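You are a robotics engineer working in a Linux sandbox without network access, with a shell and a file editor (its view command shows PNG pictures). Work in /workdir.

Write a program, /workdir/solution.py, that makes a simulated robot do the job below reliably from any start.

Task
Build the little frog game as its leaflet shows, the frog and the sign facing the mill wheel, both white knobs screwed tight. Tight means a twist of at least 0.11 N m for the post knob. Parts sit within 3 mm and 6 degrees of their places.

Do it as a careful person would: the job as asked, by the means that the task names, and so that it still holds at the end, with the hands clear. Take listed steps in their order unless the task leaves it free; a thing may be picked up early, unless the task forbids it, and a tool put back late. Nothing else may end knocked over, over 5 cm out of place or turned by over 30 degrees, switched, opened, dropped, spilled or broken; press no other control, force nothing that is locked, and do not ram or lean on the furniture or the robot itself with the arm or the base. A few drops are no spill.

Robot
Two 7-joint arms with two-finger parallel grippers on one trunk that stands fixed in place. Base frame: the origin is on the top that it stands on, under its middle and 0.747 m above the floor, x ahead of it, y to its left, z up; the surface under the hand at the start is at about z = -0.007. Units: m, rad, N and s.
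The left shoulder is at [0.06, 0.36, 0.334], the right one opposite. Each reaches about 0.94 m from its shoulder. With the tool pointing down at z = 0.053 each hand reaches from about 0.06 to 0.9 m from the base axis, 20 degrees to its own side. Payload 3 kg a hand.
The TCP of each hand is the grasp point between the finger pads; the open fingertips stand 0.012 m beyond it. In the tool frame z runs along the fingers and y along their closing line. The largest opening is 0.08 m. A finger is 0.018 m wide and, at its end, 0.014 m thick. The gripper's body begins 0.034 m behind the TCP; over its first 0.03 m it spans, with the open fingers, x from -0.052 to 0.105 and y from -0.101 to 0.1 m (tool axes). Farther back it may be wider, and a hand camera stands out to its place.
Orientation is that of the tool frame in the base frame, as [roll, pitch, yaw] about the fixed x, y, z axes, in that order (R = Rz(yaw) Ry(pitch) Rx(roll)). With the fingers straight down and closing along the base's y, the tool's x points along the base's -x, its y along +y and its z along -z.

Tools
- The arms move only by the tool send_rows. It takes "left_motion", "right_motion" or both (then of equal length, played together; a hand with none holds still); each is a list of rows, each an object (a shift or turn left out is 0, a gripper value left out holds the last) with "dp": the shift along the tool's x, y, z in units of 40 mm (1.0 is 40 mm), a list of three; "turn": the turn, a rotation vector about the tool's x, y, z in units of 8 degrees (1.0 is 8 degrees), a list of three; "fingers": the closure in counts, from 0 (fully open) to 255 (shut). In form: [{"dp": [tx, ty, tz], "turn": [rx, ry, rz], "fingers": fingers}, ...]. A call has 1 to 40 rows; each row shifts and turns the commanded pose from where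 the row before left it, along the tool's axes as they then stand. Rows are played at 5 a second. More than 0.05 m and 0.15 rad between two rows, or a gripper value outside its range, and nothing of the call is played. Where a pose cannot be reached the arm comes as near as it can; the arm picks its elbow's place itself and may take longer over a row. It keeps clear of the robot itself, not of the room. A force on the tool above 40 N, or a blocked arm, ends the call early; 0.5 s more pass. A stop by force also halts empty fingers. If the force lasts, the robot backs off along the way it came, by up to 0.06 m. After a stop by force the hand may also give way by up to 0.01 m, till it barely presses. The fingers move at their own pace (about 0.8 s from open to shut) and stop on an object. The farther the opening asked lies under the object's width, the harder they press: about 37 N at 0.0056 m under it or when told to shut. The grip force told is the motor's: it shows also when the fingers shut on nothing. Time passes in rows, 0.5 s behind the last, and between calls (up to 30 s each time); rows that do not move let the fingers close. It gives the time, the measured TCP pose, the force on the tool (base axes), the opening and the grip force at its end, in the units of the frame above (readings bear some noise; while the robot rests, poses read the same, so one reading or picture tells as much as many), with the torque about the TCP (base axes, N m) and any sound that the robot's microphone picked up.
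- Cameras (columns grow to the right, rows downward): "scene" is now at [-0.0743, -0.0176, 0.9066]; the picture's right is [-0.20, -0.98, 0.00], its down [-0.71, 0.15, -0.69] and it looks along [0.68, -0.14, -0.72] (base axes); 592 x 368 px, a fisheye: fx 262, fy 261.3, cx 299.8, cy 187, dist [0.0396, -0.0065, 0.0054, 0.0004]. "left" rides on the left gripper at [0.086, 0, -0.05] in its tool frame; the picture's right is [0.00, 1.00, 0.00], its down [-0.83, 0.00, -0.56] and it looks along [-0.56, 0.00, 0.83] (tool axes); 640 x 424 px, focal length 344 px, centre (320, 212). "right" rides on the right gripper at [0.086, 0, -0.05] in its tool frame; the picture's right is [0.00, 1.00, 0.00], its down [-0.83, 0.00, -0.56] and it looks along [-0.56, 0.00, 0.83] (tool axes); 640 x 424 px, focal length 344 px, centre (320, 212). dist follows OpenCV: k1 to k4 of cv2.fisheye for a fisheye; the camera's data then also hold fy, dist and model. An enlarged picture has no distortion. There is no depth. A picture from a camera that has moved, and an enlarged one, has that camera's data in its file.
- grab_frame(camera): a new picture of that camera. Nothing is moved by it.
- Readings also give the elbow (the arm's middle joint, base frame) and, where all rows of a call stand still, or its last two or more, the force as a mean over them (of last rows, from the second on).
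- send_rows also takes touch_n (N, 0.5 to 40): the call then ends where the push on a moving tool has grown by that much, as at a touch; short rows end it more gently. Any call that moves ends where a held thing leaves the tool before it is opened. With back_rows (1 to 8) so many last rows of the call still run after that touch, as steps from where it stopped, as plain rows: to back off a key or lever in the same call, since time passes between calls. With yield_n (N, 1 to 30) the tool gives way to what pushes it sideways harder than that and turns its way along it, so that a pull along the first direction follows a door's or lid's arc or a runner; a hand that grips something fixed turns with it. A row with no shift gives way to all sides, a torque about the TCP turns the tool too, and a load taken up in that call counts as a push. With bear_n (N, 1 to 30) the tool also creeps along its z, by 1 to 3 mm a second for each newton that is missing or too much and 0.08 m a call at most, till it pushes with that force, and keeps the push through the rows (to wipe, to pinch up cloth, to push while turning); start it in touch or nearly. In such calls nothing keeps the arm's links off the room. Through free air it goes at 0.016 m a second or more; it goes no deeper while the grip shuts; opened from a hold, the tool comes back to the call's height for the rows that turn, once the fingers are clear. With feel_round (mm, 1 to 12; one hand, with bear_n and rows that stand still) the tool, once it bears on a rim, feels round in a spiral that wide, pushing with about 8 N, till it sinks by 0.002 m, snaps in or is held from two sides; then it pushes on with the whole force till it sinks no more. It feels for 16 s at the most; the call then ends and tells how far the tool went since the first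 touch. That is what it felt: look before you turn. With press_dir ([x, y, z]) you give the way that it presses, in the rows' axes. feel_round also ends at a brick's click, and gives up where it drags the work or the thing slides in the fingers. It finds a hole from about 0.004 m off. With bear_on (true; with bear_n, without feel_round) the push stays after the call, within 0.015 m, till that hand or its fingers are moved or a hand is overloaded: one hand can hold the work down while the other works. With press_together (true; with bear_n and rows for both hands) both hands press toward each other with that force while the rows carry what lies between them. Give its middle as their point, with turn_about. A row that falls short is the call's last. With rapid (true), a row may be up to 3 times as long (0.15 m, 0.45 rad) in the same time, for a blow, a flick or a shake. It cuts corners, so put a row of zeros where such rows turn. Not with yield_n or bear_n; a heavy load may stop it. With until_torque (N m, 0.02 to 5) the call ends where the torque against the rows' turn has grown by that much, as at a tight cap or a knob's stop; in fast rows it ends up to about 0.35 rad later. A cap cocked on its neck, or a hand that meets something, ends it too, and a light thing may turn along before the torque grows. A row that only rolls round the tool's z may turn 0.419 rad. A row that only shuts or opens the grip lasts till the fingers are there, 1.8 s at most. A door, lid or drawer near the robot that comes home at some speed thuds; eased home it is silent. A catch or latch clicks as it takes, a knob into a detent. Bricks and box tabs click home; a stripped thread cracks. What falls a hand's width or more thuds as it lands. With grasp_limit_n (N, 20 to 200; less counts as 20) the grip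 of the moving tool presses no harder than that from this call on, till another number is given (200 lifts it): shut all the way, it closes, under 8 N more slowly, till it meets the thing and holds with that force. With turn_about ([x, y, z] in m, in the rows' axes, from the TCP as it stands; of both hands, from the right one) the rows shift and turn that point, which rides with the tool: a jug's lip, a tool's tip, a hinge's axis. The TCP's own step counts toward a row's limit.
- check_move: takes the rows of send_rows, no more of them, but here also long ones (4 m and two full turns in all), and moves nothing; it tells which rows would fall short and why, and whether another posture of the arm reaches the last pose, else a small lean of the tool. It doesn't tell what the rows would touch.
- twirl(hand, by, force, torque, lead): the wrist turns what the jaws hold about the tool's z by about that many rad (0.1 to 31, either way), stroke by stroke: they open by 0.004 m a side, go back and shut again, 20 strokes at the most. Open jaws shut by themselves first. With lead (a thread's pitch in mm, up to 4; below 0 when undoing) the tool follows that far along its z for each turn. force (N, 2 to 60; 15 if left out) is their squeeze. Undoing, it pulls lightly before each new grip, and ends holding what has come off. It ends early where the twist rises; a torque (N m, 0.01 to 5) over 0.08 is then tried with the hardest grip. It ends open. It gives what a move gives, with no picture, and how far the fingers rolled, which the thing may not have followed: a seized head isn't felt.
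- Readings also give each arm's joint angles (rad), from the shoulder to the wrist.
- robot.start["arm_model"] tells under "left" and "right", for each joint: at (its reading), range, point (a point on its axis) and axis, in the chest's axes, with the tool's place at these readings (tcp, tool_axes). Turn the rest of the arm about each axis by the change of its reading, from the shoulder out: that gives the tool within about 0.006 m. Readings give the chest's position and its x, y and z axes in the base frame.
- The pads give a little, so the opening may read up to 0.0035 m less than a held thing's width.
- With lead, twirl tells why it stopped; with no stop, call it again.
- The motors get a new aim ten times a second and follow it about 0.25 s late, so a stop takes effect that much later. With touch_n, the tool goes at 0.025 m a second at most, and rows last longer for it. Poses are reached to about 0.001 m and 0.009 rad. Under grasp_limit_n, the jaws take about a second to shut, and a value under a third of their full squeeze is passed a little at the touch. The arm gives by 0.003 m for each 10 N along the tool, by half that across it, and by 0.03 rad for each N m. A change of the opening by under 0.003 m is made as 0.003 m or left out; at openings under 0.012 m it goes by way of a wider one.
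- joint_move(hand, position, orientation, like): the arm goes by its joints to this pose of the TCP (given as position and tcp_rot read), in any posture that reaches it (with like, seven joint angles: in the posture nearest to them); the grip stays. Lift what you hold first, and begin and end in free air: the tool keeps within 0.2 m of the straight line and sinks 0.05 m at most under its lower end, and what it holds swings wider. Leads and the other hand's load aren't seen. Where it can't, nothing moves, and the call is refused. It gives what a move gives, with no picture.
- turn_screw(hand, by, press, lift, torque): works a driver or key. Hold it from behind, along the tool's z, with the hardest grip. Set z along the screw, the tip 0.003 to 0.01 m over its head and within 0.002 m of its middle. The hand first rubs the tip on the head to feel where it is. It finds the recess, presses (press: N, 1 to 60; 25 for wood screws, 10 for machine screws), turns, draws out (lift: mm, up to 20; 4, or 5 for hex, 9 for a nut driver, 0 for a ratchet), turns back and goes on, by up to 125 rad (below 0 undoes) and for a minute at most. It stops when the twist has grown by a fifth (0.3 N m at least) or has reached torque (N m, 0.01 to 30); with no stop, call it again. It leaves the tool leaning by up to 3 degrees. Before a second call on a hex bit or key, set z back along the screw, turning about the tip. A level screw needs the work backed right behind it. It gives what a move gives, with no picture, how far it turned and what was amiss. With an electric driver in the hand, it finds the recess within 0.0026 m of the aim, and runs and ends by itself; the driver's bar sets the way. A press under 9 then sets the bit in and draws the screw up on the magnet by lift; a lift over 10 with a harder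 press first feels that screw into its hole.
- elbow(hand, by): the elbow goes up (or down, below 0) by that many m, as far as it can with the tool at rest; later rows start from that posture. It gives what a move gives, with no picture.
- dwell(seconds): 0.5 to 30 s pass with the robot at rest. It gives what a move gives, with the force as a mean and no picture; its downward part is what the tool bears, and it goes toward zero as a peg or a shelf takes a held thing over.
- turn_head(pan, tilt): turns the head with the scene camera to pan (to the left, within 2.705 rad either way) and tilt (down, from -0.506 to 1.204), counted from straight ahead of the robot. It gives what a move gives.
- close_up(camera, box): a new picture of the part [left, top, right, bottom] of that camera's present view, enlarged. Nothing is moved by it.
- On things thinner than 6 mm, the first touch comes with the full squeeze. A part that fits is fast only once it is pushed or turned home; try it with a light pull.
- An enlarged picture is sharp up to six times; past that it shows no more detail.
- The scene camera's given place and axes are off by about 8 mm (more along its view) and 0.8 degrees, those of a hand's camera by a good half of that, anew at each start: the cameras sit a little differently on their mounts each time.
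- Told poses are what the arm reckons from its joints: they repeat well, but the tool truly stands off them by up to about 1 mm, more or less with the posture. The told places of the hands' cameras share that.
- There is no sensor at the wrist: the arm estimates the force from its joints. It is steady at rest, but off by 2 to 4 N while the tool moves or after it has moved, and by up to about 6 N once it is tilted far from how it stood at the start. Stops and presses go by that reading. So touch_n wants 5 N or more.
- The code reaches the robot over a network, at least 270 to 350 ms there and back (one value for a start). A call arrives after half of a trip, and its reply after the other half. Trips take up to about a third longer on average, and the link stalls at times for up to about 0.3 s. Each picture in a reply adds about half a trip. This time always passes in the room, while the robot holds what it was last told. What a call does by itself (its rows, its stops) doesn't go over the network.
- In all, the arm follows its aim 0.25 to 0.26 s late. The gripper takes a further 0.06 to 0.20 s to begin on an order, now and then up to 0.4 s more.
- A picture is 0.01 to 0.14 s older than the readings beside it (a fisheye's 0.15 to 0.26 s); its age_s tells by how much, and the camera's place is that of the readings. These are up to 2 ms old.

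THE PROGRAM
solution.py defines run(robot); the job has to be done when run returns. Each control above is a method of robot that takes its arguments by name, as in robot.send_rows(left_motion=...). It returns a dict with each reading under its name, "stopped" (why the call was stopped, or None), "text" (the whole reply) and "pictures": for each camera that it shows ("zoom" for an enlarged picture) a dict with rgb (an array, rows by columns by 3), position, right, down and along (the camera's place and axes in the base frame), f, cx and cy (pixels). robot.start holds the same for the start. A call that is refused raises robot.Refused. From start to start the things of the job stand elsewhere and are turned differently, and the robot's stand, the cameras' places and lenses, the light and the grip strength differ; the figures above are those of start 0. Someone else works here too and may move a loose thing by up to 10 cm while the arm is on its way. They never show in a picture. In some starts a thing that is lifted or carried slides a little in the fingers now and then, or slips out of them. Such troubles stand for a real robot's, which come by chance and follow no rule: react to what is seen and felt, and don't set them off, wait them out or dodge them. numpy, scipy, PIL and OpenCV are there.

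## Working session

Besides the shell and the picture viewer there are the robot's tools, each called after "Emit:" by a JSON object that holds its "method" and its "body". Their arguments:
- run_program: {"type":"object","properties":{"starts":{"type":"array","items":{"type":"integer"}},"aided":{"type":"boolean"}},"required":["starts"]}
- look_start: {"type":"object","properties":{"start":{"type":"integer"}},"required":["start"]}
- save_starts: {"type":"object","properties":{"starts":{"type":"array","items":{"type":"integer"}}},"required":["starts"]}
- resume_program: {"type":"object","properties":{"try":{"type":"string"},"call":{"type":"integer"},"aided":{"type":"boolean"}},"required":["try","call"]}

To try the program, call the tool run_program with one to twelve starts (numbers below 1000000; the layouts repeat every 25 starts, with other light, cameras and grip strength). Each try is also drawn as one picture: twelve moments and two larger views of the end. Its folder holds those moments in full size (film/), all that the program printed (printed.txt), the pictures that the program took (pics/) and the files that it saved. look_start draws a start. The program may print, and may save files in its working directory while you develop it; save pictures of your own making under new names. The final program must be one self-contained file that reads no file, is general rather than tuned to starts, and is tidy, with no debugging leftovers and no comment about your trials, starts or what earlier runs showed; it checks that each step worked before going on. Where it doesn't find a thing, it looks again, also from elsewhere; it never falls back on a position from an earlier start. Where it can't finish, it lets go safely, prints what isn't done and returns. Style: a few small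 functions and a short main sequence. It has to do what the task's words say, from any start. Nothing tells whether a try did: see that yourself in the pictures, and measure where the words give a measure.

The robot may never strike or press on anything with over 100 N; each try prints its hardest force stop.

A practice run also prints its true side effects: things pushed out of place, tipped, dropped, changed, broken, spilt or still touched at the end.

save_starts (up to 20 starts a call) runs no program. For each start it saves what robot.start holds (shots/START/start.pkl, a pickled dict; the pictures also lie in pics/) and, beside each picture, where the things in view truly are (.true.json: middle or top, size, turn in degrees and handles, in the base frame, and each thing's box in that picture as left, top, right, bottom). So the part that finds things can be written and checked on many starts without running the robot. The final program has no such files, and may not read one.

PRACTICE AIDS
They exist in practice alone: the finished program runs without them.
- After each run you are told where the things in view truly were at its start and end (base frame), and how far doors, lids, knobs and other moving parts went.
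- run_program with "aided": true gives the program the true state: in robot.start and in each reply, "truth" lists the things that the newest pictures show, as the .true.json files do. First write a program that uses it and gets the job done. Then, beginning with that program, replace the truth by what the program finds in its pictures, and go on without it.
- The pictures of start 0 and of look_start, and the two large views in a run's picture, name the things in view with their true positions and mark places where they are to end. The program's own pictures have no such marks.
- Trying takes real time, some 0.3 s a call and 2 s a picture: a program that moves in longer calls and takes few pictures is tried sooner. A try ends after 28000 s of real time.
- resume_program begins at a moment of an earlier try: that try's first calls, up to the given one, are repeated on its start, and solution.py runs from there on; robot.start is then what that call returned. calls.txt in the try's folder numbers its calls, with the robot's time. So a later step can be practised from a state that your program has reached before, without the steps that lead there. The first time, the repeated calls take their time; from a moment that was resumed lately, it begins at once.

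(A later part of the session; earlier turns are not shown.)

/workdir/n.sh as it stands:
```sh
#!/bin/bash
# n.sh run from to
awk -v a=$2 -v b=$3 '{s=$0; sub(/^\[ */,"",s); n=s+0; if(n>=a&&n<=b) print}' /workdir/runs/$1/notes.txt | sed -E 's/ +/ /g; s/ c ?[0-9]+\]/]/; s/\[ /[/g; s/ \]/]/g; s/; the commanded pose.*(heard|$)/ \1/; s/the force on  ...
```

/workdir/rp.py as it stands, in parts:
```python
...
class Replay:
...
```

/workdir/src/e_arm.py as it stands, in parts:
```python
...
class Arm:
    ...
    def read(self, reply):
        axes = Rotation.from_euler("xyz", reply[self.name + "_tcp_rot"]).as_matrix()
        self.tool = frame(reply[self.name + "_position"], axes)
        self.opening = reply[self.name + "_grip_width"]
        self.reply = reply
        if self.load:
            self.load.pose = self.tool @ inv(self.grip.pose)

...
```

View /workdir/v/a.png

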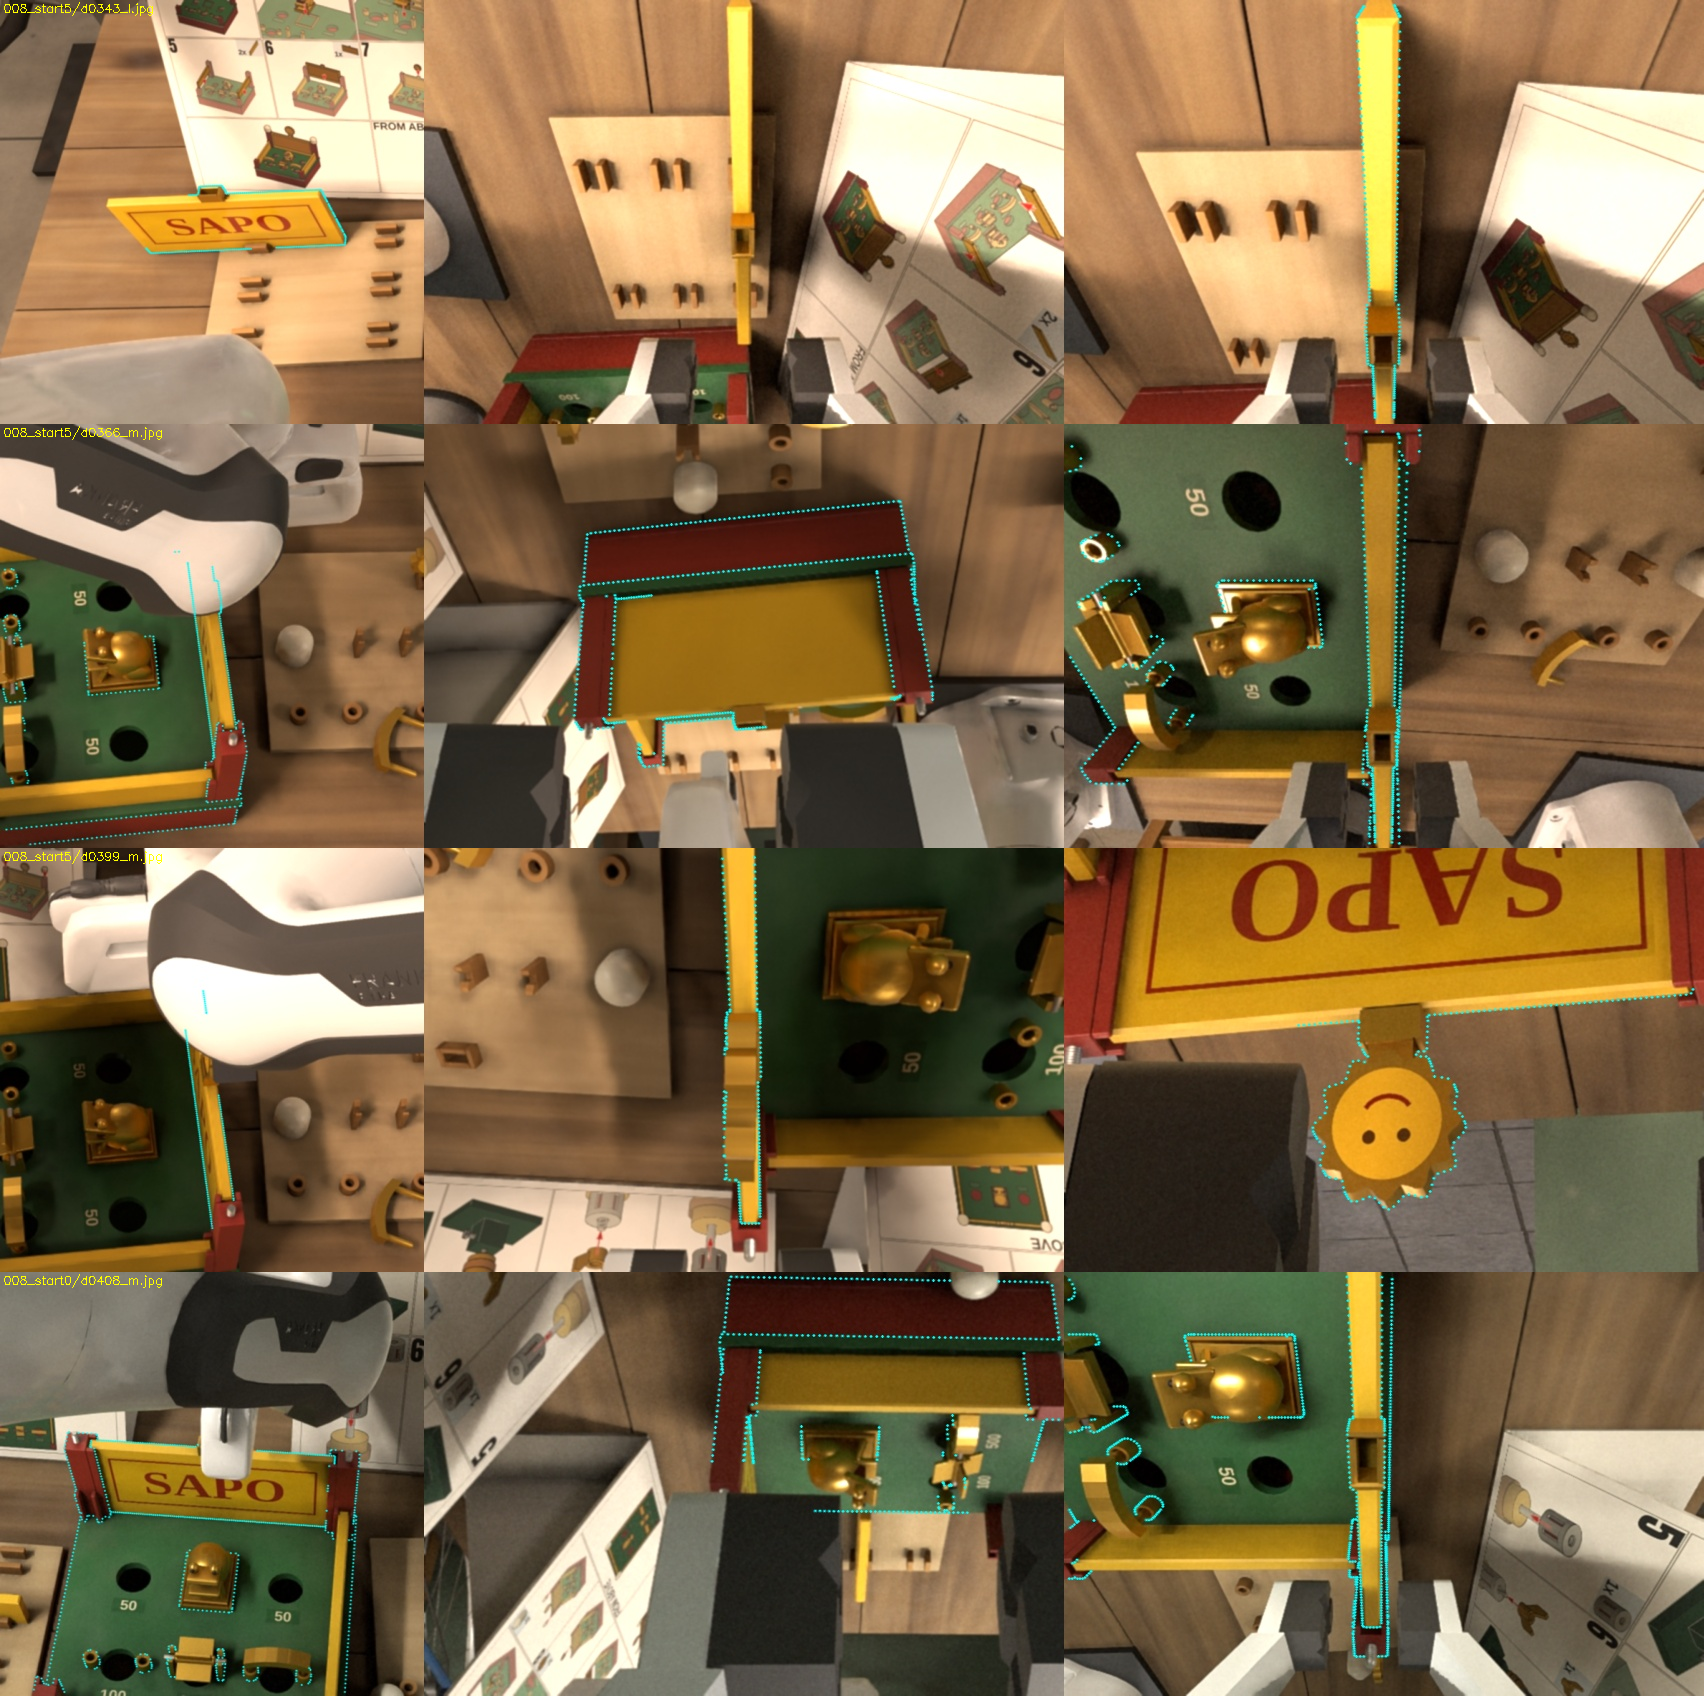

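```bash
cd /workdir && ./n.sh 008_start0 245 372; cat runs/008_start0/printed.txt | tail -20 | cut -c1-600; ls runs/008_start0 | grep -v jpg
```

```text
[245 415s] TROUBLE the bridge cannot be gripped
[245 415s] SNAP 8 side panel
[253 415s] TAKE side panel left cost 1.3 grip [0. 0. 35.] [180. 0. 180.] open 26
[257 478s] look [336. 365.3 2.2] [0. 0. -92.3] change [0. 0.3 -0.4] [-0.2 0. -0.1]
[259 480s] look [335.8 365.1 1.8] [-0. -0. -92.2] change [0.2 -0.3 -0.4] [-0. -0. 0.1]
[262 488s] held 0.0092
[262 488s] GOAL [370.6 -24.4 53.4] [0. -0. -2.3]
[263 490s] stop: row 8 (left hand): the held thing left the tool 
[263 490s] TROUBLE the left hand was stopped on its way
[265 501s] stop: row 7 (left hand): TOUCH 
[268 509s] SNAP 9 side panel
[275 509s] search side panel 1 [0.42 0.36 0.02] [338.5 333.9 16.5] [0.1 -0.1 -83.6] 0.98
[275 509s] search side panel 1 [0.42 -0.18 0.02] [321. 7.3 53.3] [-3.1 -12.7 94.4] 0.23
[276 509s] TAKE side panel left cost 1.3 grip [0. 0. 35.] [180. 0. 180.] open 26
[280 532s] look [338.3 337.7 17.1] [0. 0. -83.6] change [-3.8 0.2 0.6] [-0.1 0.1 -0.]
[282 534s] look [338.7 334.2 16.2] [0. 0. -83.6] change [3.5 -0. -0.8] [-0. 0. 0.1]
[285 542s] held 0.0092
[285 542s] GOAL [370.4 -24.5 53.4] [0. -0. -2.3]
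[289 546s] measure vs goal [-9.8 0. 56.7] [-0.4 -0.1 -0.] change [0.4 0.3 -0.1] [-0.3 -0.3 -0.] 0.77
[293 550s] measure vs goal [0.3 -0.1 45.] [-0.4 -0. -0.1] change [-0.4 -0.5 0.8] [-0.4 0.1 -0.1] 0.77
[295 555s] lower 37.5 True at [-0.4 -0.3 37.2] [0.1 0.1 -0.1] F [0.3, -0.5, -0.4]
[298 555s] measure vs goal [-0.1 0.2 37.1] [0.3 0. -0.] change [0.3 0.5 -0.1] [0.2 -0.1 0.] 0.81
[299 562s] lower -2.0 False at [0.1 0.6 0.5] [-0.2 -0. -0.] F [-1.9, 0.7, 9.6]
[304 566s] measure vs goal [-0.5 0.7 0.3] [0.3 0. -0.] change [-0.5 0.7 0.3] [0.3 0. -0.] 0.86
[305 574s] SNAP 10 side panel
[313 574s] TAKE sign left cost 1.0 grip [23. 0. 93.] [180. 0. 180.] open 26
[317 591s] look [455.9 360.8 2.3] [0. 0. -92.3] change [-0.2 0. -0.2] [-0.3 -0. -0.1]
[319 593s] look [455.8 361. 1.9] [-0. 0. -92.3] change [-0.2 -0.1 -0.4] [-0. 0. -0.]
[322 601s] held 0.0092
[322 601s] GOAL [459.2 445.5 2.5] [0.3 0. -92.2]
[326 603s] measure vs goal [4.2 1.1 26.4] [0.3 -2.4 0.1] change [4.6 1.2 -4.3] [0.4 -2.6 -0.1] 0.83
[328 610s] stop: row 14 (left hand): TOUCH 
[328 610s] lower -1.5 False at [-0.2 0.8 -0.5] [0.1 0.2 0.] F [-1.1, -1.7, -0.9]
[331 617s] SNAP 11 side panel
[339 617s] TAKE side panel left cost 1.4 grip [60. 0. 35.] [180. 0. 180.] open 26
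[343 634s] look [396. 363. 2.3] [0. 0. -92.2] change [-0. -0.1 -0.5] [-1.4 -0.1 -0.]
[345 636s] look [396.2 363.2 1.9] [0. 0. -92.2] change [-0.2 0.2 -0.5] [-0. 0. 0.]
[348 643s] stop: row 4 (left hand): the held thing left the tool 
[348 643s] TROUBLE the side panel slipped from the fingers
[351 651s] SNAP 12 side panel
[358 651s] search side panel 1 [0.42 0.36 0.02] [396.4 361.8 3.] [1.2 0.1 -92.3] 0.96
[358 651s] search side panel 1 [0.42 -0.18 0.02] [370.1 -24.7 53.8] [0.8 -0. 177.7] 0.57
[359 651s] TAKE side panel left cost 1.4 grip [60. 0. 35.] [180. 0. 180.] open 26
[363 672s] look [396.3 361.9 2.6] [0. -0. -92.3] change [-0.1 -0.1 -0.4] [-1.2 -0.1 -0.]
[365 674s] look [396.3 362.2 2.1] [0. 0. -92.3] change [-0.3 0. -0.5] [0. 0. 0.]
[368 682s] stop: row 6 (left hand): the held thing left the tool 
[368 682s] TROUBLE the side panel slipped from the fingers
[371 689s] SNAP 13 sign
calls.txt
film
film.png
log.pkl
notes.txt
pics
printed.txt
solution.py
```

```bash
cd /workdir && for s in 0 5 9; do echo == $s; ./n.sh 008_start$s 0 999 | awk '/TAKE/{print; f=1} /measure/{if(f){print; f=0}}' | sed -E 's/measure vs goal \[[^]]*\] \[[^]]*\]//; s/cost [0-9.]+//; s/^\[[0-9]+ [0-9]+s\]//' | tr '\n' ' ' | sed 's/TAKE/\n/g'; echo; done
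```

```text
== 0
 
 frog right  grip [0. -2. 27.] [180. 0. 0.] open 69   change [0.3 0.7 -0.3] [0.1 -0.3 -0.4] 0.76  
 mill wheel left  grip [0. 0. 18.] [180. 0. 0.] open 19   change [1.4 0.1 0.1] [0.3 0.8 0.] 0.87  
 mill wheel right  grip [0. 0. 18.] [180. 0. 180.] open 19   change [0.3 0.3 -0.] [-0.1 -0.7 -0.1] 0.84  
 mill wheel right  grip [0. 0. 18.] [180. 0. 180.] open 19   change [-0.1 0.3 -0.3] [-0.3 -1.1 -0.1] 0.82  
 bridge left  grip [0. 0. 38.] [180. 0. 180.] open 30   change [-0.6 -0.5 0.2] [-0.7 0.6 -0.1] 0.87  
 side panel left  grip [0. 0. 35.] [180. 0. 180.] open 26  
 side panel left  grip [0. 0. 35.] [180. 0. 180.] open 26   change [0.4 0.3 -0.1] [-0.3 -0.3 -0.] 0.77  
 sign left  grip [23. 0. 93.] [180. 0. 180.] open 26   change [4.6 1.2 -4.3] [0.4 -2.6 -0.1] 0.83  
 side panel left  grip [60. 0. 35.] [180. 0. 180.] open 26  
 side panel left  grip [60. 0. 35.] [180. 0. 180.] open 26  
 sign left  grip [23. 0. 93.] [180. 0. 180.] open 26   change [3.6 0.1 -2.7] [0.2 -2.2 -0.1] 0.79  
 sun right  grip [0. 0. 53.] [180. 0. 0.] open 24   change [-1.1 0.1 0.5] [0.5 0.4 -0.2] 0.75  
 knob right  grip [0. 0. 22.] [-180. 0. 105.] open 48   change [-0.3 2. -0.6] [0.1 -0.1 -0.] 0.81  
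 knob right  grip [0. 1. 16.8] [180. 20. 90.] open 43   change [2.5 -0.6 1.3] [-0.6 -0.7 0.] 0.72  
 knob right  grip [0. 0. 22.] [180. 0. 45.] open 48   change [-0.3 -0.3 -1.4] [0.3 -0.2 -0.] 0.73 
== 5
 
 frog right  grip [0. 4. 26.] [180. 0. 90.] open 55   change [0.3 -1.9 0.] [4.8 0.1 -0.1] 0.77  
 frog right  grip [0. 4. 26.] [180. 0. 90.] open 55   change [-0.2 3.5 0.3] [4. 1.5 -1.6] 0.76  
 mill wheel right  grip [0. 0. 18.] [180. 0. 180.] open 19   change [-0.8 0.1 1.3] [0.1 -0.8 -0.1] 0.75  
 mill wheel right  grip [0. 0. 18.] [180. 0. 180.] open 19   change [0.3 -0.1 -0.3] [-0. -0.3 -0.2] 0.73  
 bridge right  grip [0. 0. 38.] [180. 0. 0.] open 30   change [0.1 -0.2 -0.2] [-0.5 -0. -0.] 0.83  
 side panel right  grip [-15. 0. 35.] [180. 0. 0.] open 26   change [1.1 -0.4 1.] [0.1 -0.2 0.] 0.75  
 sign left  grip [23. 0. 93.] [180. 0. 180.] open 26   change [-0.1 -0.5 0.5] [-0.1 -0.3 -0.1] 0.89  
 side panel left  grip [60. 0. 35.] [180. 0. 0.] open 26   change [1.3 0.6 -1.] [0.4 -0.4 -0.] 0.86  
 sign left  grip [-23. 0. 93.] [180. 0. 180.] open 26   change [0.5 -0.5 2.2] [0.2 -0.2 0.] 0.88  
 sun right  grip [0. 0. 53.] [180. 0. 0.] open 24   change [-0.1 0.1 -0.3] [-0.1 0.3 0.1] 0.91  
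 knob right  grip [0. 0. 22.] [180. 0. 45.] open 48  
 knob right  grip [0. 0. 22.] [180. 0. 45.] open 48  
 knob right  grip [0. 0. 22.] [180. 0. 45.] open 48  
 knob right  grip [0. 0. 22.] [180. 0. 45.] open 48  
 knob right  grip [0. 0. 22.] [180. 0. 45.] open 48   change [3.1 1.8 -2.1] [0.2 0.4 0.] 0.61 
== 9
 
 frog right  grip [0. 4. 26.] [180. 0. -90.] open 55   change [0.8 0.4 -0.4] [0.8 -0.2 -1.3] 0.87  
 mill wheel left  grip [0. 0. 18.] [180. 0. 0.] open 19   change [0.1 -0.2 2.] [0.1 0.4 0.] 0.88  
 bridge left  grip [0. 0. 38.] [180. 0. 0.] open 30   change [0.1 -0.6 1.2] [-0.4 -0.7 -0.1] 0.88  
 bridge left  grip [0. 0. 38.] [180. 0. 0.] open 30   change [-0.6 -0.6 -1.1] [-0.6 0.1 0.] 0.91  
 side panel right  grip [0. 0. 35.] [180. 0. 0.] open 26   change [-1.1 0.4 0.9] [0.4 0.1 0.1] 0.87  
 sign left  grip [23. 0. 93.] [180. 0. 180.] open 26   change [0.1 0.6 0.4] [0.2 0. -0.1] 0.92  
 side panel left  grip [45. 0. 35.] [180. 0. 180.] open 26   change [0. -1.2 0.7] [-1.2 -0.1 -0.1] 0.66  
 sign left  grip [-23. 0. 93.] [180. 0. 180.] open 26   change [1. 0.5 1.1] [-0.3 -0.4 0.1] 0.83  
 sun right  grip [0. 0. 53.] [180. 0. 0.] open 24   change [0.8 1.9 -1.1] [0.6 0.5 -1.6] 0.68  
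 sun right  grip [0. 0. 53.] [180. 0. 180.] open 24  
 sun left  grip [0. 0. 62.] [180. 0. 180.] open 24  
 knob right  grip [0. 0. 22.] [180. 0. 0.] open 48   change [0.2 -0.5 -0.2] [-0.7 0.5 -0.] 0.55  
 knob right  grip [0. 0. 22.] [180. 0. 15.] open 48   change [0. 0.7 0.9] [-0.1 -0.8 0.] 0.8  
 knob right  grip [0. 0. 22.] [180. 0. -60.] open 48   change [0.2 -0. -1.6] [0.8 0.5 0.] 0.81 
```

```bash
cd /workdir && cat > t2.py <<'E'
exec(open('rp.py').read())
r=Replay('008_start0')
for n in [261,262,263,284,285,286,321,322,323,347,348,367,368,387,388,389]:
    e=r.log[n]; rep=e[3]
    k=[k for k in e[2] if 'motion' in k]
    h=k[0].split('_')[0] if k else 'left'
    print(n,e[1],len(e[2][k[0]]) if k else '',rep['time_s'],rep[h+'_position'],rep[h+'_ft_force'],rep[h+'_ft_torque'],rep[h+'_grip_width'],rep[h+'_gripper_force'],rep['stopped'])
print(r.log[348][3]['text'][:900])
E
python t2.py
```

```text
261 send_rows 1 485.4 [0.336, 0.3647, 0.0373] [0.8, -1.1, -0.8] [0.19, 0.12, 0.16] 0.0092 36.7 None
262 send_rows 6 487.5 [0.3354, 0.3645, 0.0824] [0.7, -0.3, -0.8] [0.0, 0.26, -0.13] 0.0092 36.5 None
263 send_rows 21 490.1 [0.3408, 0.2856, 0.2426] [0.4, -0.4, -0.3] [0.07, 0.22, 0.09] 0.0 28.7 stopped in row 8 (left hand): the held thing left the tool; the commanded pose is now the measured one
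284 send_rows 1 539.3 [0.3386, 0.334, 0.0513] [-1.1, -2.1, 1.3] [0.16, 0.12, 0.16] 0.0092 37.5 None
285 send_rows 6 541.5 [0.3383, 0.3342, 0.0964] [-0.5, -1.5, -0.2] [0.09, 0.08, -0.21] 0.0092 37.5 None
286 send_rows 19 546.3 [0.3603, -0.0243, 0.1452] [-0.5, -2.5, -0.9] [0.26, 0.04, 0.06] 0.0092 37.6 None
321 send_rows 1 598.9 [0.4554, 0.3383, 0.0955] [-0.3, -1.0, 1.3] [0.19, 0.1, 0.17] 0.0092 36.4 None
322 send_rows 6 601.0 [0.4552, 0.3381, 0.1409] [0.0, -0.4, -0.3] [-0.07, 0.11, -0.03] 0.0092 37.2 None
323 send_rows 5 603.1 [0.4577, 0.4225, 0.1262] [-0.4, -0.7, -1.9] [0.03, 0.0, -0.06] 0.0092 37.1 None
347 send_rows 1 641.6 [0.3938, 0.3034, 0.0373] [-0.7, -1.6, 0.4] [0.11, -0.04, 0.08] 0.0092 36.9 None
348 send_rows 6 643.4 [0.3935, 0.3035, 0.0666] [0.1, 1.0, 1.3] [-0.1, 0.11, -0.24] 0.0 27.4 stopped in row 4 (left hand): the held thing left the tool; the commanded pose is now the measured one
367 send_rows 1 679.2 [0.3931, 0.3025, 0.0374] [-0.5, 0.1, -0.2] [0.09, -0.02, 0.03] 0.0092 37.4 None
368 send_rows 6 681.5 [0.3938, 0.3025, 0.0819] [0.3, -0.2, 0.4] [-0.04, 0.01, -0.06] 0.0 28.9 stopped in row 6 (left hand): the held thing left the tool; the commanded pose is now the measured one
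387 send_rows 1 710.4 [0.4582, 0.4231, 0.0953] [1.5, -1.1, 1.6] [0.11, 0.19, 0.11] 0.0092 36.7 None
388 send_rows 6 712.5 [0.4589, 0.4226, 0.1401] [1.3, -2.4, -2.2] [0.21, 0.08, -0.1] 0.0092 37.0 None
389 send_rows 18 717.3 [0.4814, 0.0658, 0.2609] [-0.6, -0.3, -1.6] [0.03, -0.04, 0.22] 0.0092 36.8 None
time_s: 643.4
left_position: [0.3935, 0.3035, 0.0666]
left_tcp_rot: [-3.14, -0.002, 1.532]
left_ft_force: [0.1, 1.0, 1.3]
left_ft_torque: [-0.1, 0.11, -0.24]
left_grip_width: 0.0
left_gripper_force: 27.4
left_joint angles: [-0.546, 0.124, 0.6, 2.883, -0.422, 0.173, -1.141]
left_elbow: [0.1749, 0.3749, 0.639]
right_position: [0.3794, -0.6002, 0.4408]
right_tcp_rot: [3.141, 0.225, -1.574]
right_ft_force: [-1.9, -2.2, 0.6]
right_ft_torque: [0.15, -0.01, -0.1]
right_grip_width: 0.0143
right_gripper_force: 0.0
right_joint angles: [-0.574, -0.417, -0.129, 2.197, 0.122, 1.501, -2.272]
right_elbow: [0.01, -0.3398, 0.656]
left joints allow a turn about the tool's z of: [2.967, -3.491]
chest position: [-0.0, -0.0, 0.334]
chest axes: [[1.0, 0.0, 0.0], [0.0, 1.0, 0.0], [0.0, 0.0, 1.0]]
head pan, tilt: [0.051, 1.098]
stopped in row 4 (left hand): the held thing left the tool; the commanded pose is no
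```

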